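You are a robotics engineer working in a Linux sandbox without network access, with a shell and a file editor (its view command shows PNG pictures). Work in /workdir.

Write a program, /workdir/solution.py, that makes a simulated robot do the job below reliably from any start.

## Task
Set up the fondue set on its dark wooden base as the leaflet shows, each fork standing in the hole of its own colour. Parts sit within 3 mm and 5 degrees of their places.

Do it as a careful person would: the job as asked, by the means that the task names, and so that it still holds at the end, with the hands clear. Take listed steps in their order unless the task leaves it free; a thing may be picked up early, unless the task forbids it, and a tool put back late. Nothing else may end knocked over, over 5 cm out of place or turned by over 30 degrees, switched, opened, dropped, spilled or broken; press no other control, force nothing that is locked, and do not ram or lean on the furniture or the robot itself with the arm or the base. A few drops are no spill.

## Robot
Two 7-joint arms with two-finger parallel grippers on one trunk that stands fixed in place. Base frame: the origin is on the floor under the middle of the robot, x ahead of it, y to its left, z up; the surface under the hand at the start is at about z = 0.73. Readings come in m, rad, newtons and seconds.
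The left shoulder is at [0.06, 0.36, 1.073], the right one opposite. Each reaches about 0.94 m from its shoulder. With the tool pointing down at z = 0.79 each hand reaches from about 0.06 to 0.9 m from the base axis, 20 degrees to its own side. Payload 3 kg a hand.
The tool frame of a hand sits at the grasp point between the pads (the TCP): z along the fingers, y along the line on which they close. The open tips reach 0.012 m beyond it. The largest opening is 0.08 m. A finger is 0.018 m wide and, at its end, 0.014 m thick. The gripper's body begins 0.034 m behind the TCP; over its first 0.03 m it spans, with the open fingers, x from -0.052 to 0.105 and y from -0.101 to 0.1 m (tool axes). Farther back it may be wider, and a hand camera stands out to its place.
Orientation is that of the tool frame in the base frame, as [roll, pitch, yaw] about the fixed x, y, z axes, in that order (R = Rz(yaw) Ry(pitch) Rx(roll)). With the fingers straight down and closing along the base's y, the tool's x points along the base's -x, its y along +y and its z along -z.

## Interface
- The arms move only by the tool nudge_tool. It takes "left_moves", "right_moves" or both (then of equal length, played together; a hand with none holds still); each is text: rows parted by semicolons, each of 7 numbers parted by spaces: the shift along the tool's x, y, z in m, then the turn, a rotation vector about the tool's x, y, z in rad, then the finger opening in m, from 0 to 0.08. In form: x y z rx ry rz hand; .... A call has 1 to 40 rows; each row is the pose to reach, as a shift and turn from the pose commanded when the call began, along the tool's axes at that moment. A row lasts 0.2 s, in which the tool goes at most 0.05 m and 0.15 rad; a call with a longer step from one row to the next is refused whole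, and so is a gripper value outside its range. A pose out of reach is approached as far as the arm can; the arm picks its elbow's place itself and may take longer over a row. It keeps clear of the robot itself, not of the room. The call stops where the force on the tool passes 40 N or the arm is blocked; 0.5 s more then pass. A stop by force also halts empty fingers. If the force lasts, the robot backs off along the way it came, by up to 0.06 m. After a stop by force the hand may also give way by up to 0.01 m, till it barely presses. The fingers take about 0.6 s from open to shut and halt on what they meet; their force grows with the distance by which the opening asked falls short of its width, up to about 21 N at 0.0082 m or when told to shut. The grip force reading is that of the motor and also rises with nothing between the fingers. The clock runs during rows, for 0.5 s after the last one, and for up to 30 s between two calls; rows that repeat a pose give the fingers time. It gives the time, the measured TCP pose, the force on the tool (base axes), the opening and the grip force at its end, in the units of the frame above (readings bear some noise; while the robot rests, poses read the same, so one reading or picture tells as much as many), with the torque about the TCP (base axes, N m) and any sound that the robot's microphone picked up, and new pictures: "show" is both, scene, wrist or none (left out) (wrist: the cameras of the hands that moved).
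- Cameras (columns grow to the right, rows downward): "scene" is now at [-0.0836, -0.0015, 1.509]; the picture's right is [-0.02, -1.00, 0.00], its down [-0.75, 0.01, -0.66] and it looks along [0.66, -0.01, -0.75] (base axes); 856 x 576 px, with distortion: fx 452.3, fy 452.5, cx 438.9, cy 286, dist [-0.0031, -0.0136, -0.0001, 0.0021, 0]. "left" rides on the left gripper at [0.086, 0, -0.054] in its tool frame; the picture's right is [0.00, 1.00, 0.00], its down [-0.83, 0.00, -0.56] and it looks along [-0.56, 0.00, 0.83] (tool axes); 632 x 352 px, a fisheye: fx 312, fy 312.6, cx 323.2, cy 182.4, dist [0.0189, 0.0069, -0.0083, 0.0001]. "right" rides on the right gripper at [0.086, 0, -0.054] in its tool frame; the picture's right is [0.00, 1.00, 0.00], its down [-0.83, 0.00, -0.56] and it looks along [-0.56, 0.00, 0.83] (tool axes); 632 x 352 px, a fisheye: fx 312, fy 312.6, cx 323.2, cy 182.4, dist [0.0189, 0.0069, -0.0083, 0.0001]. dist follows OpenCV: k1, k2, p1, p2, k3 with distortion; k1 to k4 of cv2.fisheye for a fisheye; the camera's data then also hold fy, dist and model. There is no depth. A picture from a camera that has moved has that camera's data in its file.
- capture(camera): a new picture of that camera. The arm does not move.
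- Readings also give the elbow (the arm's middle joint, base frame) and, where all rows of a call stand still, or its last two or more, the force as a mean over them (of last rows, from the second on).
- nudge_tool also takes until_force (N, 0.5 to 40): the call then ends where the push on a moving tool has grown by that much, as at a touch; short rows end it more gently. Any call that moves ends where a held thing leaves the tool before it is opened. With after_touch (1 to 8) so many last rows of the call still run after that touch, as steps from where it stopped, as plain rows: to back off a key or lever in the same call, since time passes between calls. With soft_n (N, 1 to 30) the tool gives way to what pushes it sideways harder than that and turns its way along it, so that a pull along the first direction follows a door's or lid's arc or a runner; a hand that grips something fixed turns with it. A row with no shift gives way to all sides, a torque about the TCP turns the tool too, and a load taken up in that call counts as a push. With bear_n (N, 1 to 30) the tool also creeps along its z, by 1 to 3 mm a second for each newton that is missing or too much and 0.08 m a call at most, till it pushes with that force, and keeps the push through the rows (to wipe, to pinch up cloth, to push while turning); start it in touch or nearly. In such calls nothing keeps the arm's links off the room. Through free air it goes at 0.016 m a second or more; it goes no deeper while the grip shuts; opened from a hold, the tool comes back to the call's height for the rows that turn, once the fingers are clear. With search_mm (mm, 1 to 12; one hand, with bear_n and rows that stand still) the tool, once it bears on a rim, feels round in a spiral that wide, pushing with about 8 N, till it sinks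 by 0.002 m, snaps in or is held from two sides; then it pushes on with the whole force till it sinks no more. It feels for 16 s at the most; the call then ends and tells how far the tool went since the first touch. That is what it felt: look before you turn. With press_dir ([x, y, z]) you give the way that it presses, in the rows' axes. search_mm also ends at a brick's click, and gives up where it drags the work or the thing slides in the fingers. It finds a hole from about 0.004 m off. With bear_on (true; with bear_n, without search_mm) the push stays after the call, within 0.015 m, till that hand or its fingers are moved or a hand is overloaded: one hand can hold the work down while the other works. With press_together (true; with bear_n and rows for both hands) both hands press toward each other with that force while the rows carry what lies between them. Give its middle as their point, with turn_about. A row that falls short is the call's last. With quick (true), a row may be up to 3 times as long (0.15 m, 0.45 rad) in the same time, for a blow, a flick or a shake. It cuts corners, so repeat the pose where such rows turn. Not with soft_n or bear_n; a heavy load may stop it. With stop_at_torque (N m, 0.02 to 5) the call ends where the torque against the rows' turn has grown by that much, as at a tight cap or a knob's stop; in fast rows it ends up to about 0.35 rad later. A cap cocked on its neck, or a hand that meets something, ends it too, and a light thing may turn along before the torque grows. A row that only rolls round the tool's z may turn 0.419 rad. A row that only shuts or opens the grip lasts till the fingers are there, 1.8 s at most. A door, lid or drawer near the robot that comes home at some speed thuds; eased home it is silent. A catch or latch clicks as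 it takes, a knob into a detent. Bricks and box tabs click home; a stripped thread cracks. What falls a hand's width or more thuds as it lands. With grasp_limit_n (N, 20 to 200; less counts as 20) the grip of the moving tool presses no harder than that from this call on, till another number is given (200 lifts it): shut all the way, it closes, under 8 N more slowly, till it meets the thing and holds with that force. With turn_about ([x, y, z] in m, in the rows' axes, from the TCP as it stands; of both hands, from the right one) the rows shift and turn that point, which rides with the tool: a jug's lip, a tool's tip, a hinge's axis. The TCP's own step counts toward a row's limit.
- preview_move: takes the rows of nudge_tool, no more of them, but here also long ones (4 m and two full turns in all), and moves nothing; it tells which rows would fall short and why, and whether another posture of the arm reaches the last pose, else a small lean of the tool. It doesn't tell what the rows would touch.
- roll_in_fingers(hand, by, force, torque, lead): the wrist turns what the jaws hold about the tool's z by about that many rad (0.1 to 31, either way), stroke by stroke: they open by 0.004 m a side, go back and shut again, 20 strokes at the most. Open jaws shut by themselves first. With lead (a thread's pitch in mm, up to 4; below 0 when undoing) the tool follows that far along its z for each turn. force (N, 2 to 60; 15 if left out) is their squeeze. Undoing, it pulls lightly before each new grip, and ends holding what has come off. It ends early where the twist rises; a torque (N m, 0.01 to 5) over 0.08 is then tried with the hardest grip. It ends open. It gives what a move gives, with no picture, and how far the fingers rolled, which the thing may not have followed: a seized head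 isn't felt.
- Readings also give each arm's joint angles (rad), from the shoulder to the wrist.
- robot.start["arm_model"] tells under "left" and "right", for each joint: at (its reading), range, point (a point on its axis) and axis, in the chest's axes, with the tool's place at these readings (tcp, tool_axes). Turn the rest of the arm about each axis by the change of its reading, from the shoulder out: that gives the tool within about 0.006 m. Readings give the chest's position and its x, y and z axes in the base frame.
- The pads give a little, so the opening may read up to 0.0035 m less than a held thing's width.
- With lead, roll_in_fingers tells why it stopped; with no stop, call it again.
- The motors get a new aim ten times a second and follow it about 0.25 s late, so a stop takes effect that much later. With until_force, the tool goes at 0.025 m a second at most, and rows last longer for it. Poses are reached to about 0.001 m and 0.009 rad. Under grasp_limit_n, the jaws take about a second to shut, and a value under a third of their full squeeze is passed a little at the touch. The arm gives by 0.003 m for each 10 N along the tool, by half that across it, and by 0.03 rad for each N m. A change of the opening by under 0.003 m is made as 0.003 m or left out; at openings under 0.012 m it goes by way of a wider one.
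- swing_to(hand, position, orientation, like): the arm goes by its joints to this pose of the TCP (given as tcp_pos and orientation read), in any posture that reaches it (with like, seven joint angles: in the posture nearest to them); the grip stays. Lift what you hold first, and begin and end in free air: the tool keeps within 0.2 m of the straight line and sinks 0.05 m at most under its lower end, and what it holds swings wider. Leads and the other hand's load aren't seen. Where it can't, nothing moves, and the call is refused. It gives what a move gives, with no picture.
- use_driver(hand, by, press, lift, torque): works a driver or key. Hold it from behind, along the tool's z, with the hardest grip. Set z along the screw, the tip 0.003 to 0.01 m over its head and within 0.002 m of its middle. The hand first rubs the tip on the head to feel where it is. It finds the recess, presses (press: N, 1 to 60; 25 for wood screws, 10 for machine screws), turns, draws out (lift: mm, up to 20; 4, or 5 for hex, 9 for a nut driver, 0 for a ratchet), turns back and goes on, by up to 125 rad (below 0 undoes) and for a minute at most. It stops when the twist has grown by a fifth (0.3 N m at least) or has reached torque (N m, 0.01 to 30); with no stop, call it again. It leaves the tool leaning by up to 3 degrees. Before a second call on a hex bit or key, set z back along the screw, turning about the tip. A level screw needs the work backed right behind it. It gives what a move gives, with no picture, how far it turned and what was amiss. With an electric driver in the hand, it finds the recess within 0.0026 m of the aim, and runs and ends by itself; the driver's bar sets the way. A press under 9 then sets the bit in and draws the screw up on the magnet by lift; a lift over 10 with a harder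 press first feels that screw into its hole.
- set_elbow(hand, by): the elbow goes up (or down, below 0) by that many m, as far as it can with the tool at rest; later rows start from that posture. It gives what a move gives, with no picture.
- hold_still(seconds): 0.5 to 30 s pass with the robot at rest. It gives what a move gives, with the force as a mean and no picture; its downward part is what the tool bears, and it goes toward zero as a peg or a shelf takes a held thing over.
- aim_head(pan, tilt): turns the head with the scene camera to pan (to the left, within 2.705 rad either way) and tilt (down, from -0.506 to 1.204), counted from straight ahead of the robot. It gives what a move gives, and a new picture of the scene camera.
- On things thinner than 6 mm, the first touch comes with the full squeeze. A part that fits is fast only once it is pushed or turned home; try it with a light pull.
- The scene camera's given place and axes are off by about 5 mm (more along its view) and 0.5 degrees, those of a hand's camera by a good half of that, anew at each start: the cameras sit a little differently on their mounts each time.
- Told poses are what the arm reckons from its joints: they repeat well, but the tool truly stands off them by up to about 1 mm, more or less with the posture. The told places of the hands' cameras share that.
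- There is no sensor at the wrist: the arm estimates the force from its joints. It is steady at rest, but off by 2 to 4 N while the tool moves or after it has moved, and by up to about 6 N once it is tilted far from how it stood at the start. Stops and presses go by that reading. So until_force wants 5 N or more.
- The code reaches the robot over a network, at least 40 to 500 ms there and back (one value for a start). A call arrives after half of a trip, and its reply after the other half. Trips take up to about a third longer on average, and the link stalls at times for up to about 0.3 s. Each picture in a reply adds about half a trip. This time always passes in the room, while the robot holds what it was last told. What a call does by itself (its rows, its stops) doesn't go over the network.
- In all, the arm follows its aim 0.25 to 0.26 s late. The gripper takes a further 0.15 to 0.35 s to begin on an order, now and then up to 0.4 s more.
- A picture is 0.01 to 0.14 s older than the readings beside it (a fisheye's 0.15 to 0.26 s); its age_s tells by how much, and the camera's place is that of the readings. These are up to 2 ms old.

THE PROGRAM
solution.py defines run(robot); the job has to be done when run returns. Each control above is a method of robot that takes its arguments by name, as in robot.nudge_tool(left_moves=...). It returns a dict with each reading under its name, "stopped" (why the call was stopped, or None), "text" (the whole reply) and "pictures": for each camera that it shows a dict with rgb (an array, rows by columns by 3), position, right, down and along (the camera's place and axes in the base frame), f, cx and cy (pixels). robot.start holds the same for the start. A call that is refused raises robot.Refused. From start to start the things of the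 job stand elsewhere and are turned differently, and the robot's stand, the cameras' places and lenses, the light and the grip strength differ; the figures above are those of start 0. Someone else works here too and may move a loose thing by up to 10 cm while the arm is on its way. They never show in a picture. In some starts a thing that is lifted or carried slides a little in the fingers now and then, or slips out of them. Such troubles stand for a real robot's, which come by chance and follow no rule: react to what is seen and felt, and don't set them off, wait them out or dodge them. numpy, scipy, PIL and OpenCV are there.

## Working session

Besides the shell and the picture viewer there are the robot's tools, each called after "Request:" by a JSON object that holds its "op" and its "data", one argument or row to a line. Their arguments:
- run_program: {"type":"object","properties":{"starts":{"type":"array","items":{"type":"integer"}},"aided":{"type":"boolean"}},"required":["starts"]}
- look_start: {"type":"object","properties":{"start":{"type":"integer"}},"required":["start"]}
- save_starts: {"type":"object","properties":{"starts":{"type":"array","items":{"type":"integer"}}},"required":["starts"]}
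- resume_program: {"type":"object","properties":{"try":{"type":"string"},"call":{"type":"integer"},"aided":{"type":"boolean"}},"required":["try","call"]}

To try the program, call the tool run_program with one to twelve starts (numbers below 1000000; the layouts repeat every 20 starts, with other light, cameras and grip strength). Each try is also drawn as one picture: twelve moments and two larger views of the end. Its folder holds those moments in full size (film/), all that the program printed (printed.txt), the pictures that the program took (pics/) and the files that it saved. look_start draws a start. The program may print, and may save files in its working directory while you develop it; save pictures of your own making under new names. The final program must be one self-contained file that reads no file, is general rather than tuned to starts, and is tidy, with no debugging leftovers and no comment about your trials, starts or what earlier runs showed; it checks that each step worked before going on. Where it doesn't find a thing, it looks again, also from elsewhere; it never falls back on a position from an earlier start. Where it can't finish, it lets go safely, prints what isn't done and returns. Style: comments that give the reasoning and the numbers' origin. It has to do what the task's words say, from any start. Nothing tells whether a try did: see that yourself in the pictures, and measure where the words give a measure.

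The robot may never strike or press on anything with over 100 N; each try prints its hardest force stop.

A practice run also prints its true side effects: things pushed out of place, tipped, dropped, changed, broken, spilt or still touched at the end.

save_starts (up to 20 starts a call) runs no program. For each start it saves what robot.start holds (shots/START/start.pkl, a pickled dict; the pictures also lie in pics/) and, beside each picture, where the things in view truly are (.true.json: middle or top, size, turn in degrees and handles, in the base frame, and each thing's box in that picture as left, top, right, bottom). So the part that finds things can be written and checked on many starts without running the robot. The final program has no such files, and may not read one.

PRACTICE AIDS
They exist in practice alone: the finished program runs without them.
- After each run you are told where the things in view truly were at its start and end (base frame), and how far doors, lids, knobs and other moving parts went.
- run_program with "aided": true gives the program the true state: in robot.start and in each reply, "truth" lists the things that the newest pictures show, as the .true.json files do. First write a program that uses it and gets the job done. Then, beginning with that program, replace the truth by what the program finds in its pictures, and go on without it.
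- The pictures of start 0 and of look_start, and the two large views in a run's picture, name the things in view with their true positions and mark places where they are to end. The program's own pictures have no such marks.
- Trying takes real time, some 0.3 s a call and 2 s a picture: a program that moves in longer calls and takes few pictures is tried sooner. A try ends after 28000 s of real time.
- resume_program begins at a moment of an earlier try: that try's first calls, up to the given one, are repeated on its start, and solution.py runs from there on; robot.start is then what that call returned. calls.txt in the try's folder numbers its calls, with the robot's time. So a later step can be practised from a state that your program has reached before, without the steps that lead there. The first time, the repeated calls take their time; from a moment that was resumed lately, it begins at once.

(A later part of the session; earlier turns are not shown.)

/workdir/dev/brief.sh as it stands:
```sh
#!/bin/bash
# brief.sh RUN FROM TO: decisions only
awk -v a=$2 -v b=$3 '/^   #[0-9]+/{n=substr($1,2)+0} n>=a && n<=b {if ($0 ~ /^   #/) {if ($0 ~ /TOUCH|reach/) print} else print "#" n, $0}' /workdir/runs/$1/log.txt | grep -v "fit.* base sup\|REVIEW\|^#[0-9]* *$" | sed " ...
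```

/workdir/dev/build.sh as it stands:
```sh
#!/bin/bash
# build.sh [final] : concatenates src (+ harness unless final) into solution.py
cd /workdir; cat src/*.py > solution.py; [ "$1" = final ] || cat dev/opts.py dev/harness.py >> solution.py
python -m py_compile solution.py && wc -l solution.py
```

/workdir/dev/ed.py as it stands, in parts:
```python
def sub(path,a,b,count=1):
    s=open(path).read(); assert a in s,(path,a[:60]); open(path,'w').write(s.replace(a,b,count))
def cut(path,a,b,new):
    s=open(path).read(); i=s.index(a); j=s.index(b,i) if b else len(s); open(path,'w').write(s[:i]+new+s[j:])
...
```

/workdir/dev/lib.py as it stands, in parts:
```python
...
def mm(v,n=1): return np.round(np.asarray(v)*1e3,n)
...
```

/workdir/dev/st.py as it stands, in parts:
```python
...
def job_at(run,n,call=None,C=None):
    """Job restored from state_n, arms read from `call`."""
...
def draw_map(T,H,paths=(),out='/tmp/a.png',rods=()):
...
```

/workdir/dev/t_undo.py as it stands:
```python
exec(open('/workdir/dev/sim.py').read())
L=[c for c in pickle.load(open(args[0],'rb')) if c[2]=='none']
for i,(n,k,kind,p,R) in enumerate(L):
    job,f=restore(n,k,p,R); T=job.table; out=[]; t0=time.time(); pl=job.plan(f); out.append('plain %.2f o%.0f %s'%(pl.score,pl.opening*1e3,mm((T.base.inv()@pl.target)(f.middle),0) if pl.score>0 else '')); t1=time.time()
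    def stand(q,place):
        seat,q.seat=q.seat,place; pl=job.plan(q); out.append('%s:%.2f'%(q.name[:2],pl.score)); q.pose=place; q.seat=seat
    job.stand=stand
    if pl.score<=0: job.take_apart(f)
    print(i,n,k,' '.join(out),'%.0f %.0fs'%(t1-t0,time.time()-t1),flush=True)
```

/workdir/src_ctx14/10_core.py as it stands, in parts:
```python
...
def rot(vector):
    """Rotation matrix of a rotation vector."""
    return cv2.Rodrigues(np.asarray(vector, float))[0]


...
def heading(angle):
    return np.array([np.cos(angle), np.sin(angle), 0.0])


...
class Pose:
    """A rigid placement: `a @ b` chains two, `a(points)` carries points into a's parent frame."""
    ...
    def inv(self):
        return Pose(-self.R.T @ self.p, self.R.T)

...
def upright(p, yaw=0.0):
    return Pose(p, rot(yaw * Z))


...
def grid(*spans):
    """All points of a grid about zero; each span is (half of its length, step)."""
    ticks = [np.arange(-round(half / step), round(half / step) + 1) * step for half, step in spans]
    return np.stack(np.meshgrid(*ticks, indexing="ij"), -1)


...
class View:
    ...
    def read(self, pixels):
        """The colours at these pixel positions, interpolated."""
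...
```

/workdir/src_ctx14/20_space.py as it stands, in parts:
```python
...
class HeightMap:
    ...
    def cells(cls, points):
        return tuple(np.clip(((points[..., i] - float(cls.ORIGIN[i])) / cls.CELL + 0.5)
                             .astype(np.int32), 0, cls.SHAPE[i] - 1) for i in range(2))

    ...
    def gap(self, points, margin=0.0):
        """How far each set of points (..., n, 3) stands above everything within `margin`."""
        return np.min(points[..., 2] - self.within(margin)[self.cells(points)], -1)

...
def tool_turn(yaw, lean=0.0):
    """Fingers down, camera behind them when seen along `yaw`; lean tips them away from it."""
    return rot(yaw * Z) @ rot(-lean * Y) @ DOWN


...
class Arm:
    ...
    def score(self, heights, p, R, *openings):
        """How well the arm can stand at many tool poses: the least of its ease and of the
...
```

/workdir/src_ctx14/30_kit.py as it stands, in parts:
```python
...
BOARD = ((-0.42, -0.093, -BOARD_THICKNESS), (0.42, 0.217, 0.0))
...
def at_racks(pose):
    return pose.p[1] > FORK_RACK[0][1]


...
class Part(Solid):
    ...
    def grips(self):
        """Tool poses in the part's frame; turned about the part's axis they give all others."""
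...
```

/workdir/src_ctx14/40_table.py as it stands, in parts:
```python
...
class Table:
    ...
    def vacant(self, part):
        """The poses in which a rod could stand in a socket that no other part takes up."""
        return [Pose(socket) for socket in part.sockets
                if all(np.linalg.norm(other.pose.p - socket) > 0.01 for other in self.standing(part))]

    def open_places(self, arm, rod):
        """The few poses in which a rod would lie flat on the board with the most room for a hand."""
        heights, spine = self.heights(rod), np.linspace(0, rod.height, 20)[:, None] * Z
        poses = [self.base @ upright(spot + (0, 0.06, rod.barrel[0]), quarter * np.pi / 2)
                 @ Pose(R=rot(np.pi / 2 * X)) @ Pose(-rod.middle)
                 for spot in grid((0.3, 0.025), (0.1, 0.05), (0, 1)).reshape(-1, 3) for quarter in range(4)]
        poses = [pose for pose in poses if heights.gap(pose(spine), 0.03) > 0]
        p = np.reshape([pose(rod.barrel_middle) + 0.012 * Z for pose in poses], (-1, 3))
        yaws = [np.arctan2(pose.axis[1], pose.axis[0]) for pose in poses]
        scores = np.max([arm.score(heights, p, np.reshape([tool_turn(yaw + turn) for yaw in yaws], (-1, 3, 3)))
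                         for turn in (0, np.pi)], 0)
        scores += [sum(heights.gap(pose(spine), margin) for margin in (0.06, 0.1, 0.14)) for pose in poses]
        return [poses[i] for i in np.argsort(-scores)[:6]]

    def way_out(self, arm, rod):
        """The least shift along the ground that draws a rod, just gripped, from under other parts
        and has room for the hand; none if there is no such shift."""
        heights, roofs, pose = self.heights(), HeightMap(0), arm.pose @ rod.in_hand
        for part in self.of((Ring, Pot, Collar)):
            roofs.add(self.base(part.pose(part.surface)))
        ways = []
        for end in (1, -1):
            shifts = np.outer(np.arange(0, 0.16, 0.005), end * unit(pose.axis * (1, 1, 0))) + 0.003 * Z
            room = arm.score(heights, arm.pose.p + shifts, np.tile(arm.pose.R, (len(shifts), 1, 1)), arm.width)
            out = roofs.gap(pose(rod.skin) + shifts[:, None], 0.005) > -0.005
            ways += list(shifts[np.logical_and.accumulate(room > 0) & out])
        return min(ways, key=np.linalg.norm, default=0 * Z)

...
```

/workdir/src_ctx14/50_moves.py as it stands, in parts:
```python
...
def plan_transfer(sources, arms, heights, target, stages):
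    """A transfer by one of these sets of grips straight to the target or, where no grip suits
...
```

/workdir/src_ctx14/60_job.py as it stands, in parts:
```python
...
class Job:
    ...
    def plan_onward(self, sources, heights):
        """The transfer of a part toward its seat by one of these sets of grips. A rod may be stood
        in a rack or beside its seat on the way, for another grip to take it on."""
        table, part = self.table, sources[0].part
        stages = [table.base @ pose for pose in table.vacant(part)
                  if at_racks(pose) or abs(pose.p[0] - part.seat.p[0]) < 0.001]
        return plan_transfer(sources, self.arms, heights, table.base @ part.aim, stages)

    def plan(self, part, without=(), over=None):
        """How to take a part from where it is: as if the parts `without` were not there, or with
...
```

```bash
cd /workdir && cat dev/ed.py; sed -n 200,307p src/20_space.py; sed -n '/^def restore/,/^$/p' dev/sim.py; grep -n "def grid" -A8 src/*.py
```

```text
def sub(path,a,b,count=1):
    s=open(path).read(); assert a in s,(path,a[:60]); open(path,'w').write(s.replace(a,b,count))
def cut(path,a,b,new):
    s=open(path).read(); i=s.index(a); j=s.index(b,i) if b else len(s); open(path,'w').write(s[:i]+new+s[j:])
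C,S,K,T,M,J=['/workdir/src/%s.py'%n for n in ('10_core','20_space','30_kit','40_table','50_moves','60_job')]

    def run(self, poses, show=False, **options):
        """Plays these poses as rows. Tells whether a touch that was asked for ended them."""
        origin = self.pose
        while poses:
            steps = [origin.inv() @ pose for pose in poses[:40]]
            turns = [rotvec(step.R) for step in steps]
            # A rotation vector flips at half a turn, so a call ends well before that.
            count = next((i for i, t in enumerate(turns) if np.linalg.norm(t) > 2.6), len(turns))
            rows = [" ".join(f"{v:.6f}" for v in (*step.p, *turn, self.opening))
                    for step, turn in zip(steps[:count], turns)]
            if show and count == len(poses):
                options["show"] = "wrist"
            try:
                reply = self.robot.nudge_tool(**{self.side + "_moves": ";".join(rows)}, **options)
            except self.robot.Refused as refusal:
                raise Trouble(f"a move was refused: {refusal}") from refusal
            self.take_readings(reply)
            stopped = reply["stopped"] or ""
            if "as much as was asked" in stopped or "it sank" in stopped:
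                return True
            if stopped or "out of reach" in reply["text"]:
                raise Trouble(stopped or f"the {self.side} arm fell short")
            origin, poses = poses[count - 1], poses[count:]
        return False

    def glide(self, goal, stride=0.015, show=False, **options):
        """A straight move at `stride` m a row. The arm follows 0.25 s late and a picture is as
        much older again, so two rows that stand still come before one."""
        return self.run(straight([self.pose, goal], stride) + [goal] * (2 * show), show, **options)

    def follow(self, route):
        """Plays a route and gives the view from its end."""
        self.run(route + route[-1:] * 2, show=True)
        return self.view()

    def set_opening(self, opening):
        if opening != self.opening:
            self.opening = opening
            self.run([self.pose] * 3)

    def raise_elbow(self):
        """The elbow can sink over many moves. From 2 cm on, that takes the wrist further from its
        reckoned place than the clearance allows for."""
        lack = Posture(self, self.pose.p, self.pose.R).elbow[2] - self.reply[self.side + "_elbow"][2]
        if lack > 0.02:
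            with suppress(self.robot.Refused):
                self.take_readings(self.robot.set_elbow(hand=self.side, by=float(lack)))

    @property
    def twisted(self):
        """Passing over the shoulder can leave its two rolls half a turn from where they belong,
        and so against their limits."""
        return abs(self.reply[self.side + "_joint angles"][2]) > np.pi / 2

    def straighten(self, like):
        """Takes up the posture nearest to these joint angles, if the elbow has strayed."""
        reckoned = Posture(self, self.pose.p, self.pose.R).elbow
        if self.twisted or np.linalg.norm(reckoned - self.reply[self.side + "_elbow"]) > 0.05:
            with suppress(self.robot.Refused):
                self.take_readings(self.robot.swing_to(
                    hand=self.side, position=list(self.reply[self.side + "_tcp_pos"]),
                    orientation=list(self.reply[self.side + "_orientation"]), like=like))

    def is_near(self, goal):
        off = self.pose.inv() @ goal
        return np.linalg.norm(off.p) < 0.02 and np.linalg.norm(rotvec(off.R)) < 0.2

    def holds(self, part):
        return self.opening == 0 and part.widths[0] < self.width < part.widths[1]

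    def view(self):
        """The hand camera's picture, from the last reply if it came with one."""
        picture = self.reply.get("pictures", {}).get(self.side)
        if picture is None:
            picture = self.robot.capture(camera=self.side)["pictures"][self.side]
        view = View(picture, self.cast)
        self.pose = view.pose @ CAMERA_MOUNT.inv()
        view.pose, view.arm = view.pose @ self.mount_error, self
        view.screens = [(self.pose, fingers(self.width)), (self.pose, Solid(boxes=[PALM]))]
        return view

    def calibrate(self):
        """Finds how the camera sits on its mount from where it sees the wide open fingers, whose
        place is known; the try in which most of their outline agreed is kept. Their white shanks
        tell its colour cast."""
        view, pads = self.view(), pad_outline(self.width)
        view.pose, view.screens = CAMERA_MOUNT, []
        shanks = [(0.01, side * (self.width / 2 + y), z) for side in (1, -1)
                  for y, z in np.linspace((0.011, -0.016), (0.019, -0.027), 6)]
        self.cast = self.cast * view.balance(shanks, np.ones(3))
        # The mount is off by some 3 mm and 0.25 degrees, and more along the line of sight.
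        guess = Guess(Pose(), [0.003, 0.003, 0.004, 0.004, 0.004, 0.004], CAMERA_MOUNT)
        fit = search([view], lambda eye: pads, guess)
        if fit.support > self.mount_support:
            self.mount_error = CAMERA_MOUNT.inv() @ fit.pose.inv() @ CAMERA_MOUNT
            self.mount_support = fit.support

    def score(self, heights, p, R, *openings):
        """How well the arm can stand at many tool poses: the least of its ease and of the
        clearances of fingers (at these openings), hand and wrist, each 1 where ample."""
        score = Posture(self, p, R).ease
        for skin, ample in (*((fingers(opening).points(0.007), AMPLE_FINGERS) for opening in openings),
                            (HAND_SKIN, AMPLE_HAND), (None, AMPLE_WRIST)):
            ok = score > 0
            points = Posture(self, p[ok], R[ok]).skin() if skin is None else carried(skin, p[ok], R[ok])
            score[ok] = np.minimum(score[ok], heights.room(points, ample))
        return score
def restore(n,k,p,R):
    job=job_of(n)
    for q in job.steps[:k]: q.pose=q.seat
    f=job.steps[k]; f.pose=Pose(p,R); f.fallen=f.askew=f.located=isinstance(f,Rod); f.dropped_at=f.pose; return job,f
def classify(job,f):
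    T=job.table; pl=job.plan(f)
    kind='none' if pl.score<=0 else 'hand' if pl.to_hand_over else 'lay' if pl.sideways else 'direct'
    if kind=='none':
        near=sorted((q for q in T.of(Fork) if q is not f),key=lambda q:np.linalg.norm(q.pose.p-f.pose.p))[:3]
        if job.plan(f,near).score>.3: kind='room'
    return kind,pl
if 'run' in args:
  rng=np.random.default_rng(int(args[0])); count={}; all_=[]
  for trial in range(int(args[1])):
    n,k,job,f=fall(rng,args[2]); T=job.table; t0=time.time(); kind,pl=classify(job,f)
    count[kind]=count.get(kind,0)+1
    if kind=='none': print(trial,n,k,kind,'%.2f'%pl.score,mm(f.pose.p,0),mm(f.pose(f.height*Z),0),'tilt %.0f'%(np.degrees(f.pose.tilt)),'%.0fs'%(time.time()-t0),flush=True)
    all_.append((n,k,kind,f.pose.p,f.pose.R))
  print(count); pickle.dump(all_,open('/workdir/dev/fall_%s_%s.pkl'%(args[2],args[0]),'wb'))
src/10_core.py:106:def grid(*spans):
src/10_core.py-107-    """All points of a grid about zero; each span is (half of its length, step)."""
src/10_core.py-108-    ticks = [np.arange(-round(half / step), round(half / step) + 1) * step for half, step in spans]
src/10_core.py-109-    return np.stack(np.meshgrid(*ticks, indexing="ij"), -1)
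src/10_core.py-110-
src/10_core.py-111-
src/10_core.py-112-def ring_points(radius, z, count, at=(0, 0)):
src/10_core.py-113-    angles = (np.arange(count) + 0.5) * 2 * np.pi / count
src/10_core.py-114-    return np.column_stack([at[0] + radius * np.cos(angles), at[1] + radius * np.sin(angles),
```

```bash
cd /workdir && cat > /tmp/e.py <<'E'
exec(open('/workdir/dev/ed.py').read())
cut(T,'    def open_places(','    def way_out(','''    def open_places(self, arm, rod):
        """Poses in which a rod would lie flat, on the board or the bare table beside it, with room
        for a hand to take it by its foot: the best two for each way that it can point."""
        heights, places = self.heights(rod), []
        spots = self.base(grid((0.4, 0.025), (0.25, 0.025), (0, 1)).reshape(-1, 3) + np.mean(BOARD, 0))
        spots[:, 2] = heights.heights[heights.cells(spots)] + rod.barrel[0]
        for yaw in self.base.yaw + np.arange(4) * np.pi / 2:
            lying = upright(0 * Z, yaw) @ Pose(R=rot(np.pi / 2 * Y)) @ Pose(-rod.middle)
            spines = spots[:, None] + lying(np.linspace(0.02, rod.height, 20)[:, None] * Z)
            ground = heights.heights[heights.cells(spines)]
            spines = spines[(np.ptp(ground, axis=1) < 0.001) & (ground[:, 0] < self.base.p[2] + 0.001)
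                            & (heights.gap(spines, 0.03) > 0) & (heights.clutter.gap(spines, 0.05) > 0)]
            foot, top = (arm.score(heights, spines[:, end] + 0.012 * Z, np.tile(tool_turn(yaw), (len(spines), 1, 1)))
                         for end in (0, -1))
            # The board is the surer ground, and a short way the safer.
            merit = (foot + top + 50 * spines[:, 0, 2]
                     - np.linalg.norm(spines[:, 0] - self.base(rod.pose.p), axis=1))
            for _ in range(2):
                if np.any(foot > 0.6):
                    best = spines[np.argmax(np.where(foot > 0.6, merit, -np.inf)), 0]
                    places.append(Pose(best - 0.02 * lying.axis, lying.R))
                    foot[np.linalg.norm(spines[:, 0] - best, axis=1) < 0.15] = 0
        return places

''')
E
python /tmp/e.py; cat > /tmp/t1.py <<'E'
exec(open('/workdir/dev/st.py').read())
job,C=job_at('028_start244',27)
T=job.table; f=[p for p in T.parts if p.fallen][0]; f.located=True
rods=[]
for arm in job.arms:
    t=time.time(); P=T.open_places(arm,f); print(arm.side,len(P),time.time()-t)
    rods+=[[p.p,p(f.height*Z)] for p in P]
t=time.time(); pl=job.plan(f); print(pl.score,mm((T.base.inv()@pl.target).p),pl.target.axis,time.time()-t)
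f.pose=T.base.inv()@pl.target; pl=job.plan(f); print(pl.score,pl.to_hand_over)
draw_map(T,T.heights(),rods=rods)
E
python /tmp/t1.py; (python dev/t_undo.py dev/fall_fork_1.pkl > /tmp/o1 & python dev/t_undo.py dev/fall_leg_2.pkl > /tmp/o2; wait; cat /tmp/o1 /tmp/o2)
```

```text
left 0 0.1460416316986084
right 1 0.11058735847473145
-1.0 [394.9 150.1  -0.1] [-0.00327696  0.00262591  0.99999118] 3.481806755065918
1.0 False
0 1 8 plain -1.00 o26  co:1.00 po:0.67 fo:0.67 5 17s
1 2 13 plain -1.00 o26  fo:1.00 fo:1.00 fo:0.88 fo:0.67 fo:0.67 co:1.00 po:1.00 ri:1.00 fo:0.33 5 46s
2 16 8 plain -1.00 o26  5 4s
3 0 13 plain -1.00 o26  fo:1.00 fo:1.00 fo:0.87 fo:0.67 fo:0.67 co:1.00 po:1.00 ri:1.00 fo:0.31 6 34s
4 0 11 plain -1.00 o26  fo:0.87 fo:0.67 fo:0.67 co:1.00 po:1.00 fo:0.65 4 21s
5 13 10 plain 0.21 o60 [275. -13.   5.] 5 0s
6 19 9 plain 0.15 o60 [300. -63.   5.] 4 0s
7 9 11 plain 0.10 o37 [325. -38.   5.] 5 0s
8 3 10 plain -1.00 o26  4 4s
9 5 11 plain -1.00 o26  fo:0.87 fo:0.67 fo:0.67 co:1.00 po:1.00 fo:0.33 4 20s
10 5 12 plain -1.00 o26  fo:1.00 fo:1.00 fo:0.67 fo:0.67 co:1.00 po:1.00 fo:0.17 4 25s
11 2 11 plain -1.00 o26  fo:0.88 fo:0.67 fo:0.67 co:1.00 po:0.99 fo:0.40 4 21s
12 7 9 plain -1.00 o26  fo:0.67 fo:0.20 5 10s
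13 5 8 plain -1.00 o26  4 4s
0 5 4 plain 0.33 o30 [ 50. 137.   7.] 4 0s
1 13 4 plain -6.98 o38  le:1.00 le:0.33 3 6s
2 15 4 plain -4.55 o38  3 3s
3 9 4 plain -5.10 o38  3 3s
4 6 3 plain 0.06 o30 [375. 312.  -2.] 3 0s
5 11 3 plain 1.00 o30 [275. 312.  -2.] 3 0s
6 9 4 plain 0.56 o42 [-400.  112.    7.] 3 0s
7 10 2 plain -6.37 o38  3 3s
8 8 3 plain 0.05 o30 [200. 287.  -2.] 4 0s
9 11 4 plain 0.80 o30 [275. 312.  -2.] 3 0s
10 2 4 plain 0.14 o30 [-400.  112.    7.] 3 0s
11 3 4 plain 0.33 o30 [325. 312.  -2.] 3 0s
12 16 4 plain -6.38 o38  le:0.95 le:1.00 cr:1.00 le:0.16 3 8s
13 13 3 plain -5.87 o38  le:1.00 le:0.50 3 3s
14 1 3 plain 1.00 o30 [-400.  112.    7.] 4 0s
15 0 2 plain -11.02 o38  3 3s
16 4 3 plain 0.33 o30 [-200. -188.   -2.] 3 0s
17 16 3 plain 0.21 o30 [-400.  112.    7.] 3 0s
18 1 4 plain 0.67 o30 [325. 287.  -2.] 3 0s
19 14 2 plain -10.52 o38  3 3s
20 9 4 plain 0.67 o42 [275. 287.  -2.] 3 0s
```

```bash
cd /workdir; cat > /tmp/t1.py <<'E'
exec(open('/workdir/dev/st.py').read())
job,C=job_at('028_start244',27)
T=job.table; f=[p for p in T.parts if p.fallen][0]; f.located=True
rods=[]
for arm in job.arms:
    t=time.time(); P=T.open_places(arm,f); print(arm.side,len(P),time.time()-t)
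    rods+=[[p.p,p(f.height*Z)] for p in P]
H=T.heights(); H.heights=np.maximum(H.heights,H.clutter.heights)
draw_map(T,H,rods=rods)
E
python /tmp/t1.py
```

```text
left 0 0.16419458389282227
right 1 0.12431859970092773
```

View /tmp/a.png

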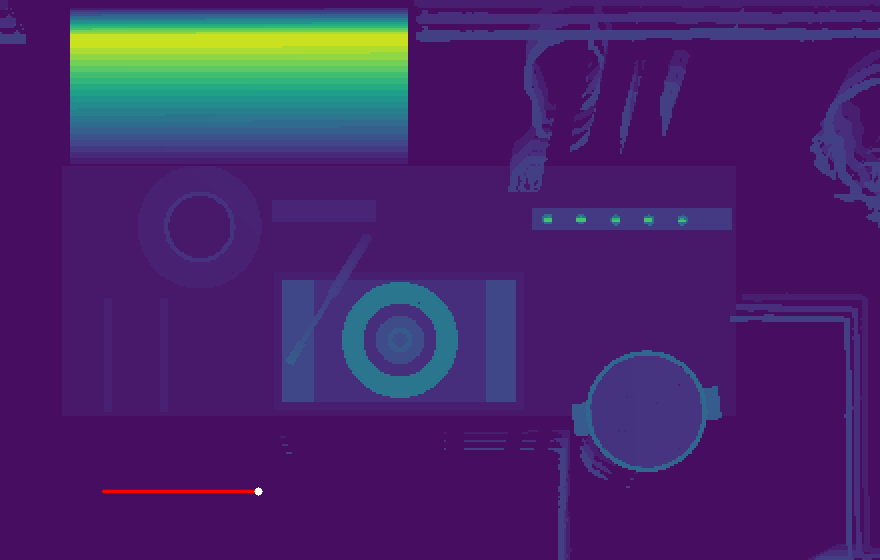

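```bash
cd /workdir && cat > /tmp/e.py <<'E'
exec(open('/workdir/dev/ed.py').read())
cut(T,'    def open_places(','    def way_out(','''    def open_places(self, arm, rod):
        """Poses in which a rod would lie with its barrel flat on the board, or on the bare table beside
        it, and have room for a hand over either end: the best two for each way that it can point."""
        def room(points, yaw):
            turns = np.tile([[tool_turn(yaw)], [tool_turn(yaw + np.pi)]], (1, len(points), 1, 1))
            return arm.score(heights, np.array([points + 0.012 * Z] * 2), turns).max(0)

        heights, stations, places = self.heights(rod), np.arange(0, rod.height, 0.01), []
        spots = self.base(grid((0.4, 0.02), (0.25, 0.02), (0, 1)).reshape(-1, 3) + np.mean(BOARD, 0))
        spots[:, 2] = heights.heights[heights.cells(spots)] + rod.barrel[0]
        for yaw in self.base.yaw + np.arange(4) * np.pi / 2:
            spines = spots[:, None] + np.outer(stations, heading(yaw))
            ground = heights.heights[heights.cells(spines[:, stations < rod.barrel[2]])]
            spines = spines[(np.ptp(ground, axis=1) < 0.001) & (ground[:, 0] < self.base.p[2] + 0.001)
                            & (heights.gap(spines, 0.02) > 0) & (heights.clutter.gap(spines, 0.04) > 0)]
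            feet, scores = spines[:, 0], np.minimum(room(spines[:, 2], yaw), room(spines[:, -1], yaw))
            # The board is the surer ground, and a short way the safer.
            merits = scores + 30 * feet[:, 2] - np.linalg.norm(feet - self.base(rod.pose.p), axis=1)
            for _ in range(2):
                if np.any(scores > 0.6):
                    foot = feet[np.argmax(np.where(scores > 0.6, merits, -np.inf))]
                    places.append(Pose(foot, rot(yaw * Z) @ rot(np.pi / 2 * Y)))
                    scores[np.linalg.norm(feet - foot, axis=1) < 0.15] = 0
        return places

''')
E
python /tmp/e.py; cat >> /tmp/t1.py <<'E'
t=time.time(); pl=job.plan(f); print(pl.score,mm((T.base.inv()@pl.target).p),pl.target.axis,time.time()-t)
f.pose=T.base.inv()@pl.target; pl=job.plan(f); print(pl.score,pl.to_hand_over)
E
python /tmp/t1.py; python - <<'E'
import re
s=open('/workdir/dev/t_undo.py').read()
s=s.replace("""out.append('%s:%.2f'%(q.name[:2],pl.score)); q.pose=place""","""out.append('%s:%.2f'%(q.name[:2],pl.score)); nxt(q,pl); q.pose=place""")
s=s.replace("    def stand(q,place):","""    def nxt(q,pl):
        if pl.score>0 and pl.sideways and not pl.to_hand_over:
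            q.pose=T.base.inv()@pl.target; p2=job.plan(q); out.append('then %.2f %s'%(p2.score,'H' if p2.to_hand_over else 'LAY'))
    nxt(f,pl)
    def stand(q,place):""")
open('/workdir/dev/t_undo.py','w').write(s)
E
(python dev/t_undo.py dev/fall_fork_1.pkl > /tmp/o1 & python dev/t_undo.py dev/fall_leg_2.pkl > /tmp/o2; wait; cat /tmp/o1 /tmp/o2)
```

```text
left 0 0.1535325050354004
right 1 0.12017607688903809
1.0 [-200.  -118.    -3.8] [-0.9999999  -0.00044861  0.        ] 3.86942195892334
1.0 True
0 1 8 plain -1.00 o26  co:1.00 po:0.67 fo:0.67 then 1.00 H 6 25s
1 2 13 plain -1.00 o26  fo:1.00 fo:1.00 fo:0.88 fo:0.67 fo:0.67 co:1.00 po:1.00 ri:1.00 fo:0.33 then 0.88 H 7 60s
2 16 8 plain -1.00 o26  6 6s
3 0 13 plain -1.00 o26  fo:1.00 fo:1.00 fo:0.87 fo:0.67 fo:0.67 co:1.00 po:1.00 ri:1.00 fo:0.31 7 48s
4 0 11 plain -1.00 o26  fo:0.87 fo:0.67 fo:0.67 co:1.00 po:1.00 fo:0.65 6 29s
5 13 10 plain 0.10 o37 [297. -58.   5.] then 1.00 H 6 1s
6 19 9 plain 0.15 o60 [297. -58.   5.] then 1.00 H 6 1s
7 9 11 plain 0.10 o37 [303. -38.   5.] then 1.00 H 6 2s
8 3 10 plain -1.00 o26  6 6s
9 5 11 plain -1.00 o26  fo:0.87 fo:0.67 fo:0.67 co:1.00 po:1.00 fo:0.33 6 29s
10 5 12 plain -1.00 o26  fo:1.00 fo:1.00 fo:0.67 fo:0.67 co:1.00 po:1.00 fo:0.17 6 31s
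11 2 11 plain -1.00 o26  fo:0.88 fo:0.67 fo:0.67 co:1.00 po:0.99 fo:0.40 6 29s
12 7 9 plain -1.00 o26  fo:0.67 fo:0.20 then 1.00 H 6 14s
13 5 8 plain -1.00 o26  6 5s
0 5 4 plain 0.33 o30 [ 444. -118.   -2.] then 1.00 H 3 1s
1 13 4 plain -6.98 o38  le:1.00 le:0.33 then 0.88 H 3 7s
2 15 4 plain -4.55 o38  3 3s
3 9 4 plain -5.10 o38  4 3s
4 6 3 plain 0.06 o30 [-217.   42.    7.] then 0.87 H 4 1s
5 11 3 plain 1.00 o30 [260. 286.  -2.] then 1.00 H 3 1s
6 9 4 plain 0.56 o42 [-400.   78.    7.] then 1.00 H 3 1s
7 10 2 plain -6.37 o38  3 3s
8 8 3 plain 0.05 o30 [ 64. 142.   7.] then 0.67 H 3 1s
9 11 4 plain 0.80 o30 [-223.  -78.    7.] then 1.00 H 3 1s
10 2 4 plain 0.14 o30 [-400.   78.    7.] then 1.00 H 3 1s
11 3 4 plain 0.33 o30 [-400.   78.    7.] then 0.68 H 3 1s
12 16 4 plain -6.38 o38  le:0.95 le:1.00 cr:1.00 le:0.16 3 9s
13 13 3 plain -5.87 o38  le:1.00 le:0.50 4 3s
14 1 3 plain 1.00 o30 [-384.  102.    7.] then 1.00 H 4 1s
15 0 2 plain -11.02 o38  4 4s
16 4 3 plain 0.33 o30 [-120. -202.   -2.] then 1.00 H 4 1s
17 16 3 plain 0.21 o30 [-400.   78.    7.] then 1.00 H 3 1s
18 1 4 plain 0.67 o30 [-400.   78.    7.] then 1.00 H 4 1s
19 14 2 plain -10.52 o38  3 3s
20 9 4 plain 0.67 o42 [-400.   78.    7.] then 1.00 H 4 1s
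```

```bash
cd /workdir && dev/build.sh && cat dev/opts.py
```

```text
2663 solution.py

OPTS=dict(state='/workdir/runs/027_start244/state_216.pkl',cap=700)
```

Request:
{"op": "resume_program", "data": {
  "try": "027_start244",
  "call": 216,
  "aided": true
}}

```text
start 244: the program ran to its end; ended at 1518 s after 198 calls; force stops 0; side effects: none; picture: runs/029_start244/film.png
truly, at the start (base frame, m): burner cup middle [0.713, 0.04, 0.757], turned -103.0 degrees; burner crown middle [0.809, -0.124, 0.747], turned 44.0 degrees; stand leg middle [0.735, 0.1, 0.786], turned -90.0 degrees; stand leg middle [0.735, 0.145, 0.786], turned -90.0 degrees; stand leg middle [0.735, 0.19, 0.786], turned -90.0 degrees; pot ring middle [0.555, 0.38, 0.751], turned -90.0 degrees; cheese pot middle [0.484, -0.259, 0.779], turned -173.0 degrees; splash collar middle [0.713, 0.3, 0.751], turned -90.0 degrees; fondue fork middle [0.725, -0.303, 0.836], turned -90.0 degrees; fondue fork middle [0.725, -0.177, 0.836], turned -90.0 degrees; fondue fork middle [0.725, -0.345, 0.836], turned -90.0 degrees; fondue fork middle [0.725, -0.135, 0.836], turned -90.0 degrees; fondue fork middle [0.725, -0.261, 0.836], turned -90.0 degrees; fondue fork middle [0.725, -0.219, 0.836], turned -90.0 degrees; fondue base middle [0.573, 0.05, 0.761], turned -90.0 degrees; fondue parts board middle [0.635, 0.05, 0.749], turned -90.0 degrees
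truly, at the end (base frame, m): burner cup middle [0.573, 0.049, 0.767], turned 92.0 degrees; stand leg middle [0.543, -0.001, 0.794], turned -113.0 degrees; stand leg middle [0.544, 0.101, 0.794], turned -1.0 degrees; pot ring middle [0.573, 0.049, 0.833], turned 150.0 degrees; cheese pot middle [0.573, 0.049, 0.871], turned -90.0 degrees; splash collar middle [0.574, 0.05, 0.915], turned -98.0 degrees; fondue fork middle [0.725, -0.303, 0.836], turned -90.0 degrees; fondue fork middle [0.725, -0.177, 0.836], turned -90.0 degrees; fondue fork middle [0.367, 0.238, 0.735], turned -88.0 degrees; fondue fork middle [0.725, -0.135, 0.836], turned -90.0 degrees; fondue fork middle [0.725, -0.261, 0.836], turned -90.0 degrees; fondue fork middle [0.725, -0.219, 0.836], turned -90.0 degrees; serviette middle [0.39, -0.723, 0.747], its own corners [[0.393, -0.654, 0.733], [0.321, -0.71, 0.731], [0.37, -0.859, 0.731], [0.47, -0.72, 0.731]], 34% lying open
 TROUBLES #54 SLIP, #70 the other hand has no grip on the fork, #89 the other hand has no grip on the fork, #110 the other hand has no grip on the fork, #130 the other hand has no grip on the fork, #147 the other hand has no grip on the fork, #165 the other hand has no grip on the fork, #173 the fork did not get to its place, #197 the fork did not get to its place misfits cu0.3 cr0.2 le0.2 le0.1 le0.2 ri0.2 po0.3 co0.3 foinf fo128.4 fo173.5 fo58.3 fo79.4 fo70.0 ['Not done: the fork did not get to its place. Not in place: fork, fork, fork, fork, fork, fork.\n']
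```

```bash
cd /workdir && dev/brief.sh 029_start244 33 95 170
```

```text
#33 find True 3s
#33 fit[27] sup 0.80 view 0.92 p [703. 89.1 744.7] tilt 71.6 yaw -121.1 FOUND marks 0.81/32 |  [-0.6 -1.1 2.2] tilt 72.0 yaw -102.0
#33 CONFIRM fork
#34 fit[28] sup 0.98 view 0.87 p [704.6 90.1 744.6] tilt 72.3 yaw -121.6 loose marks 1.00/19 |  [0.9 0.6 1. ] tilt 72.0 yaw -102.0
#35 fit[29] sup 0.81 view 0.65 p [704.6 91.1 743.2] tilt 71.6 yaw -121.3 LOCATE True first 0.98 dihedral 25 marks 1.00/4 |  [0.9 0.7 0.8] tilt 72.0 yaw -102.0
#35 plan right score 1.00 lean 8 LAY o18 grip [ -1. 10. 188.] target [-200. -118. -4.]
#36 GRASP right score 1.00 lean 8 LAY o18 grip [ -1. 10. 188.] target [-200. -118. -4.]
#38 way_out [0. 0. 3.]
#39 fit[30] sup 0.73 view 0.32 p [702.4 92. 804.7] tilt 69.9 yaw -121.5 held tcp [ -1. 8.2 186.8] marks 0.83/30 |  [-2.2 0.6 -4.9] tilt 74.0 yaw -5.0
 #41 t878 R rows 9 {uf6} -> p [268.9 250. 744.5] F [ 0.2 -1.9 -0.2] w 1.9 TOUCH e28/-2 
#43 fit[31] sup 0.57 view 0.51 p [455.5 246. 735.8] tilt 90.0 yaw -89.0 loose marks 0.59/32 NOSHOW |  [-0.4 -0.8 -0.3] tilt 90.0 yaw -90.0
#43 find False 2s
#43 => off [-595.1 -364.8 -98. ] tilt 89.8 yaw -7.7 misfit inf
#43 CARRY fork
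#43 SEEK fork
#44 find True 2s
#44 fit[32] sup 0.77 view 1.00 p [456.9 246. 734. ] tilt 89.1 yaw -89.4 FOUND marks 0.91/32 |  [ 1. 0. -0.3] tilt 90.0 yaw -90.0
#44 CONFIRM fork
#47 fit[33] sup 0.92 view 1.00 p [456.1 242.8 735.9] tilt 90.7 yaw -89.2 loose marks 1.00/32 |  [ 0.1 -3.5 -1.3] tilt 90.0 yaw -90.0
#48 fit[34] sup 0.70 view 1.00 p [455.7 243.6 736.3] tilt 90.1 yaw -90.6 LOCATE True first 0.79 dihedral 61 marks 0.55/32 |  [-0.3 -0.5 0.2] tilt 90.0 yaw -90.0
#48 plan right score 1.00 lean 0 HANDOVER grip [ 0. 8. 10.] target [118. -53. 252.]
#51 fit[35] sup 0.85 view 0.66 p [456.5 244. 734. ] tilt 89.9 yaw -90.2 loose marks 0.00/0 |  [ 0.5 -0.6 -1.8] tilt 90.0 yaw -90.0
#51 plan right score 0.60 lean 0 HANDOVER grip [ 0. 8. 25.] target [118. -53. 252.]
#51 GRASP right score 0.60 lean 0 HANDOVER grip [ 0. 8. 25.] target [118. -53. 252.]
#53 way_out [0. 0. 3.]
 #54 t937 R rows 11 {pic} -> p [431.8 244.9 792.1] F [ 2.2 0.9 -0.7] w 0.0 TOUCH e93/-22
#56 fit[36] sup 0.94 view 0.67 p [455.3 244.1 733.7] tilt 88.8 yaw -90.3 loose marks 0.00/2 |  [ 0.3 -0.5 -0.3] tilt 90.0 yaw -90.0
#56 find False 2s
#56 fork: stopped in row 8 (right hand): the held thing left the tool; the commanded pose is now the measured one
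#56 CHECK_BOARD 
#59 CARRY fork
#59 SEEK fork
#60 find True 3s
#60 fit[37] sup 0.81 view 1.00 p [455.1 245.5 734.6] tilt 88.9 yaw -89.4 FOUND marks 0.91/32 |  [ 0.1 -0.6 0.4] tilt 90.0 yaw -90.0
#60 CONFIRM fork
#62 fit[38] sup 0.79 view 1.00 p [455. 243.7 736.3] tilt 90.3 yaw -88.9 loose marks 0.69/32 |  [-0. -3.2 -0.2] tilt 90.0 yaw -90.0
#63 fit[39] sup 0.69 view 1.00 p [454.9 243.3 736.1] tilt 89.5 yaw -90.6 LOCATE True first 0.75 dihedral 60 marks 0.53/32 |  [-0. -0.7 1. ] tilt 90.0 yaw -90.0
#63 plan right score 1.00 lean 1 HANDOVER grip [ 0. 8. 10.] target [118. -53. 252.]
#65 fit[40] sup 0.86 view 0.67 p [455.3 243.8 734.8] tilt 89.4 yaw -90.3 loose marks 0.00/0 |  [ 0.3 -0.7 -0.2] tilt 90.0 yaw -90.0
#65 plan right score 0.90 lean 1 HANDOVER grip [ 0. 8. 25.] target [118. -53. 252.]
#65 GRASP right score 0.90 lean 1 HANDOVER grip [ 0. 8. 25.] target [118. -53. 252.]
 #66 t1003 R rows 23 {uf8} -> p [431.7 244.1 742.7] F [ 2.1 -1.1 0.1] w 18.0 TOUCH e87/-20 
#68 way_out [0. 0. 3.]
#69 fit[41] sup 0.79 view 0.70 p [454.1 243.6 804.4] tilt 88.7 yaw -90.7 held tcp [ 0. 7.1 23.6] marks 0.95/4 |  [-0.9 0.8 2.7] tilt 90.0 yaw -91.0
#69 HAND_OVER 
#70 fit[42] sup 0.77 view 0.70 p [521.5 -68. 991.3] tilt 45.1 yaw -179.6 held tcp [-0.1 7.2 23.6] marks 0.91/4 |  [-1. -2.3 1.8] tilt 46.0 yaw -146.0
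 #73 t1022 R rows 8 {uf6} -> p [432.1 243.4 743.5] F [-0.5 0.2 -0.4] w 9.7 TOUCH e66/-11 
#75 fit[43] sup 0.78 view 0.70 p [455.8 242.8 733.5] tilt 88.9 yaw -90.2 loose marks 0.75/4 |  [0.8 0.1 0.4] tilt 90.0 yaw -90.0
#75 find False 3s
#75 fork: the other hand has no grip on the fork
#75 CHECK_BOARD 
#78 CARRY fork
#78 SEEK fork
#79 find True 3s
#79 fit[44] sup 0.82 view 1.00 p [456.8 244.3 733.5] tilt 88.4 yaw -89.2 FOUND marks 0.91/32 |  [ 1.8 -0.1 1.2] tilt 90.0 yaw -90.0
#79 CONFIRM fork
#81 fit[45] sup 0.92 view 1.00 p [456.2 242. 735.6] tilt 91.0 yaw -88.2 loose marks 1.00/32 |  [ 1.2 -4.1 -1.1] tilt 90.0 yaw -90.0
#82 fit[46] sup 0.68 view 1.00 p [456.9 241.8 735.3] tilt 89.6 yaw -90.8 LOCATE True first 0.68 dihedral 61 marks 0.54/32 |  [1.9 0.1 0.9] tilt 90.0 yaw -90.0
#82 plan right score 1.00 lean 0 HANDOVER grip [ 0. 8. 10.] target [118. -53. 252.]
#84 fit[47] sup 0.87 view 0.66 p [455.5 242.7 734.2] tilt 89.5 yaw -90.3 loose marks 0.00/0 |  [0.5 0.1 0. ] tilt 90.0 yaw -90.0
#84 plan right score 0.69 lean 0 HANDOVER grip [ 4. 7. 25.] target [118. -53. 252.]
#84 GRASP right score 0.69 lean 0 HANDOVER grip [ 4. 7. 25.] target [118. -53. 252.]
 #85 t1089 R rows 23 {uf8} -> p [431.2 243.5 742.7] F [ 0.1 -1.7 0. ] w 17.8 TOUCH e61/-9 
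#87 way_out [0. 0. 3.]
#88 fit[48] sup 0.70 view 0.70 p [454.4 242.7 803.6] tilt 88.1 yaw -60.2 held tcp [ 3.4 6. 24.3] marks 0.83/4 |  [-0.6 0.2 3.7] tilt 90.0 yaw -90.0
#88 HAND_OVER 
#89 fit[49] sup 0.73 view 0.70 p [520.8 -68.7 991. ] tilt 44.5 yaw -149.8 kept tcp [ 3.4 6. 24.3] marks 0.93/4 |  [-1.2 -2.6 2.1] tilt 46.0 yaw -145.0
 #91 t1108 R rows 7 {uf6} -> p [432.2 242.7 743.6] F [-1.4 -1.3 1.3] w 9.6 TOUCH e50/-6 
#93 fit[50] sup 0.83 view 0.70 p [456.6 241.9 733.5] tilt 88.8 yaw -90.4 loose marks 0.50/4 |  [ 0.6 -0.5 0.6] tilt 90.0 yaw -90.0
#93 find False 3s
#93 fork: the other hand has no grip on the fork
#93 CHECK_BOARD 
```

```bash
cd /workdir && cat > /tmp/e.py <<'E'
exec(open('/workdir/dev/ed.py').read())
sub(J,'''        """The transfer of a part toward its seat by one of these sets of grips. A rod may be stood
        in a rack or beside its seat on the way, for another grip to take it on."""
        table, part = self.table, sources[0].part
        stages = [table.base @ pose for pose in table.vacant(part)
                  if at_racks(pose) or abs(pose.p[0] - part.seat.p[0]) < 0.001]
        return plan_transfer(sources, self.arms, heights, table.base @ part.aim, stages)
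''','''        """The transfer of a part toward its seat by one of these sets of grips. A rod may be stood
        in another socket on the way, for another grip to take it on; best in a rack or near its seat."""
        table, part = self.table, sources[0].part
        stages = sorted(table.vacant(part), key=lambda pose: abs(pose.p[0] - part.seat.p[0]) - at_racks(pose))
        return plan_transfer(sources, self.arms, heights, table.base @ part.aim,
                             [table.base @ pose for pose in stages])
''')
E
python /tmp/e.py; ls runs/029_start244 | tr '\n' ' '; cat dev/t_plan.py; time python dev/t_plan.py "range(20)" | tail -45
```

```text
calls.txt calls_00.pkl calls_01.pkl calls_02.pkl calls_03.pkl film film.png fits.pkl log.txt pics printed.txt solution.py state_000.pkl state_003.pkl state_016.pkl state_028.pkl state_043.pkl state_059.pkl state_078.pkl state_097.pkl state_118.pkl state_138.pkl state_154.pkl state_174.pkl state_185.pkl exec(open('/workdir/dev/lib.py').read())
def world(n):
    B=true_base(n); T=Table(B,B@upright([-.2,.327,-.009],np.pi))
    for t in true_things(n):
        k=NAMES.get(t['name'])
        if k and k.circles:
            R=rot(np.radians(t['yaw'])*Z)
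            if t['tilt']>3: R=rot(B.R[:,0]*np.radians(t['tilt'])*(-1 if B.inv()(t['centre'])[1]>0.1 else 1))@R
            T.parts.append(type(k)(B.inv()@Pose(np.array(t['centre'])-R[:,2]*k.height/2,R)))
    T.parts+=[Leg(Pose(p)) for p in LEG_SLOTS]+[Fork(Pose(p)) for p in FORK_SLOTS]
    return T
def job_of(n):
    job=Job(FakeRobot(start_of(n))); T=job.table=world(n); job.steps=[]
    for k,z in ((Cup,.0097),(Crown,.0395),(Leg,0),(Ring,.0894),(Pot,.093),(Collar,.1645)):
        for p,h in zip(T.of(k),LEG_HOLES[::-1]): p.seat=Pose(z*Z if z else h-.008*Z); job.steps.append(p)
    F=T.of(Fork)
    for f,h in (((4,2),(1,1),(5,0),(0,5),(3,4),(2,3)) if n!=4 else ((5,0),(1,1),(4,2),(2,3),(3,4),(0,5))): F[f].seat=Pose(FORK_HOLES[h]-.035*Z); job.steps.append(F[f])
    for p in job.steps: p.home=p.pose
    return job
if __name__=='__main__':
  for n in eval(sys.argv[1]):
    job=job_of(n); T=job.table; out=[]; t0=time.time()
    for part in job.steps:
        for again in range(3):
            pl=job.plan(part)
            if pl.score<=0: out.append(part.name+' NONE'); part.pose=part.seat; break
            part.pose=T.base.inv()@pl.target; done=np.linalg.norm(part.pose.p-part.seat.p)<.001
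            out.append('%s%s%s%.1f'%(part.name[:2],'' if done else '*',pl.arm.side[0].upper(),pl.score))
            if done: break
    print(n,' '.join(out),'%.0fs'%(time.time()-t0),flush=True)
0 cuR1.0 crR1.0 leR1.0 leR1.0 leR1.0 riR1.0 poL1.0 coR1.0 foR0.7 foR0.7 foL0.9 foL1.0 foL0.7 foL1.0 3s
1 cuR1.0 crR1.0 leR1.0 leR1.0 leR1.0 riR1.0 poR0.7 coR1.0 foR0.7 foR0.7 foR0.9 foR1.0 foR0.7 foR1.0 3s
2 cuR0.7 crR1.0 leR1.0 leR1.0 leR1.0 riR1.0 poR1.0 coR1.0 foR0.7 foR0.7 foR0.9 foR1.0 foR0.7 foL1.0 3s
3 cuR0.7 crR1.0 leR1.0 leR1.0 leR1.0 riR1.0 poL1.0 coR1.0 foR0.7 foR0.7 foR1.0 foR1.0 foL0.7 foL1.0 3s
4 cuL1.0 crown NONE leL1.0 leL1.0 leL1.0 riL0.7 poL1.0 coL1.0 foR0.7 foR0.7 foR0.7 foR0.7 foR1.0 foR1.0 3s
5 cuR0.7 crR1.0 leR1.0 leR1.0 leR1.0 riR1.0 poL1.0 coR1.0 foR0.7 foR0.7 foL0.9 foL1.0 foL0.7 foL1.0 3s
6 cuR0.3 crR1.0 leR1.0 leR1.0 leR1.0 riR1.0 poR1.0 coR1.0 foR0.7 foR0.7 foR1.0 foR1.0 foL0.7 foL1.0 3s
7 cuR0.7 crR1.0 leR1.0 leR1.0 leR1.0 riR1.0 poL1.0 coR1.0 foR0.7 foR0.7 foR1.0 foR1.0 foL0.7 foL1.0 3s
8 cuR0.9 crR1.0 leR1.0 leR1.0 leR1.0 riR0.2 poL1.0 coR1.0 fo*L0.7 foR1.0 foR0.7 fo*L0.7 foR0.7 foL0.9 foL0.6 foL1.0 4s
9 cuR0.7 crR1.0 leR1.0 leR1.0 leR1.0 riR1.0 poL1.0 coR1.0 foR0.7 foR0.7 foR0.9 foR1.0 foR0.7 foL1.0 3s
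10 cuR0.9 crR0.9 leR1.0 leR1.0 leR1.0 riR0.3 poR0.3 coR1.0 foR0.7 foR0.7 fo*L0.7 foR0.7 foR0.6 foR0.7 foR1.0 3s
11 cuR0.6 crR1.0 leR1.0 leR1.0 leR1.0 riR1.0 poL1.0 coR1.0 foR0.7 foR0.7 foL0.9 foL1.0 foL0.7 foL1.0 3s
12 cuR0.7 crR1.0 leR1.0 leR1.0 leR1.0 riR1.0 poL1.0 coR1.0 foR0.6 foR0.7 foL1.0 foL1.0 foL0.7 foL1.0 3s
13 cuR0.7 crR1.0 leR1.0 leR1.0 leR1.0 riR1.0 poL1.0 coR1.0 foR0.6 foR0.7 foL1.0 foL1.0 foL0.7 foL1.0 3s
14 cuR1.0 crR1.0 leR1.0 leR1.0 leR1.0 riR1.0 poL1.0 coR1.0 foR0.7 foR0.7 fo*L0.7 foR0.7 foR1.0 foL0.7 foL1.0 3s
15 cuR0.7 crR1.0 leL1.0 leR1.0 leR1.0 riR1.0 poL0.9 coR1.0 fo*L0.7 foR1.0 foR0.7 foL0.9 foL1.0 foL0.7 foL1.0 3s
16 cuR0.7 crR1.0 leR1.0 leR1.0 leR1.0 riR0.2 poL1.0 coR1.0 fo*L0.7 foR1.0 foR0.7 fo*L0.7 foR0.7 foL1.0 foL0.7 foL1.0 4s
17 cuR1.0 crR1.0 leR1.0 leR1.0 leR1.0 riR1.0 poL1.0 coR1.0 foR0.7 foR0.7 foL0.9 foL1.0 foL0.7 foL1.0 3s
18 cuR1.0 crR0.9 leR1.0 leR1.0 leR1.0 riR1.0 poL1.0 coR1.0 foR0.6 foR0.7 foL1.0 foL1.0 foL0.7 foL1.0 3s
19 cuR0.2 crR1.0 leR1.0 leR1.0 leR1.0 riR1.0 poL1.0 coR1.0 foR0.7 foR0.7 foL0.9 foL1.0 foL0.7 foL1.0 3s
real	1m2.905s
user	1m33.650s
sys	0m2.489s
```

```bash
cd /workdir && dev/build.sh
```

```text
2663 solution.py
```

Request:
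{"op": "resume_program", "data": {
  "try": "027_start244",
  "call": 216,
  "aided": true
}}

```text
start 244: the program ran to its end; ended at 1408 s after 199 calls; force stops 0; side effects: none; picture: runs/030_start244/film.png
truly, at the start (base frame, m): burner cup middle [0.713, 0.04, 0.757], turned -103.0 degrees; burner crown middle [0.809, -0.124, 0.747], turned 44.0 degrees; stand leg middle [0.735, 0.1, 0.786], turned -90.0 degrees; stand leg middle [0.735, 0.145, 0.786], turned -90.0 degrees; stand leg middle [0.735, 0.19, 0.786], turned -90.0 degrees; pot ring middle [0.555, 0.38, 0.751], turned -90.0 degrees; cheese pot middle [0.484, -0.259, 0.779], turned -173.0 degrees; splash collar middle [0.713, 0.3, 0.751], turned -90.0 degrees; fondue fork middle [0.725, -0.303, 0.836], turned -90.0 degrees; fondue fork middle [0.725, -0.177, 0.836], turned -90.0 degrees; fondue fork middle [0.725, -0.345, 0.836], turned -90.0 degrees; fondue fork middle [0.725, -0.135, 0.836], turned -90.0 degrees; fondue fork middle [0.725, -0.261, 0.836], turned -90.0 degrees; fondue fork middle [0.725, -0.219, 0.836], turned -90.0 degrees; fondue base middle [0.573, 0.05, 0.761], turned -90.0 degrees; fondue parts board middle [0.635, 0.05, 0.749], turned -90.0 degrees
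truly, at the end (base frame, m): burner cup middle [0.573, 0.049, 0.767], turned 92.0 degrees; stand leg middle [0.543, -0.001, 0.794], turned -113.0 degrees; stand leg middle [0.544, 0.101, 0.794], turned -1.0 degrees; pot ring middle [0.573, 0.05, 0.833], turned 150.0 degrees; cheese pot middle [0.573, 0.049, 0.871], turned -90.0 degrees; splash collar middle [0.573, 0.049, 0.915], turned -98.0 degrees; fondue fork middle [0.523, 0.177, 0.846], turned -90.0 degrees; fondue fork middle [0.573, 0.177, 0.846], turned -90.0 degrees; fondue fork middle [0.623, 0.177, 0.846], turned -90.0 degrees; fondue fork middle [0.523, -0.077, 0.846], turned -90.0 degrees; fondue fork middle [0.573, -0.077, 0.846], turned -90.0 degrees; fondue fork middle [0.623, -0.077, 0.846], turned -90.0 degrees; serviette middle [0.39, -0.723, 0.747], its own corners [[0.393, -0.654, 0.733], [0.321, -0.71, 0.731], [0.37, -0.859, 0.731], [0.47, -0.72, 0.731]], 34% lying open
 TROUBLES #81 no grip on the fork had room and reach, #158 SLIP, #180 SLIP misfits cu0.3 cr0.2 le0.2 le0.1 le0.2 ri0.2 po0.3 co0.3 fo0.4 fo0.1 fo0.2 fo0.0 fo0.2 fo0.3 []
```

```bash
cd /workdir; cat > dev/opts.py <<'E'

OPTS=dict(goon=True,only=list(range(8)),drop=dict(cup=[.55],crown=[.6],ring=[.5],pot=[.5],collar=[.55],leg=[None,.7]),cap=420)
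E
dev/build.sh
```

```text
2663 solution.py
```

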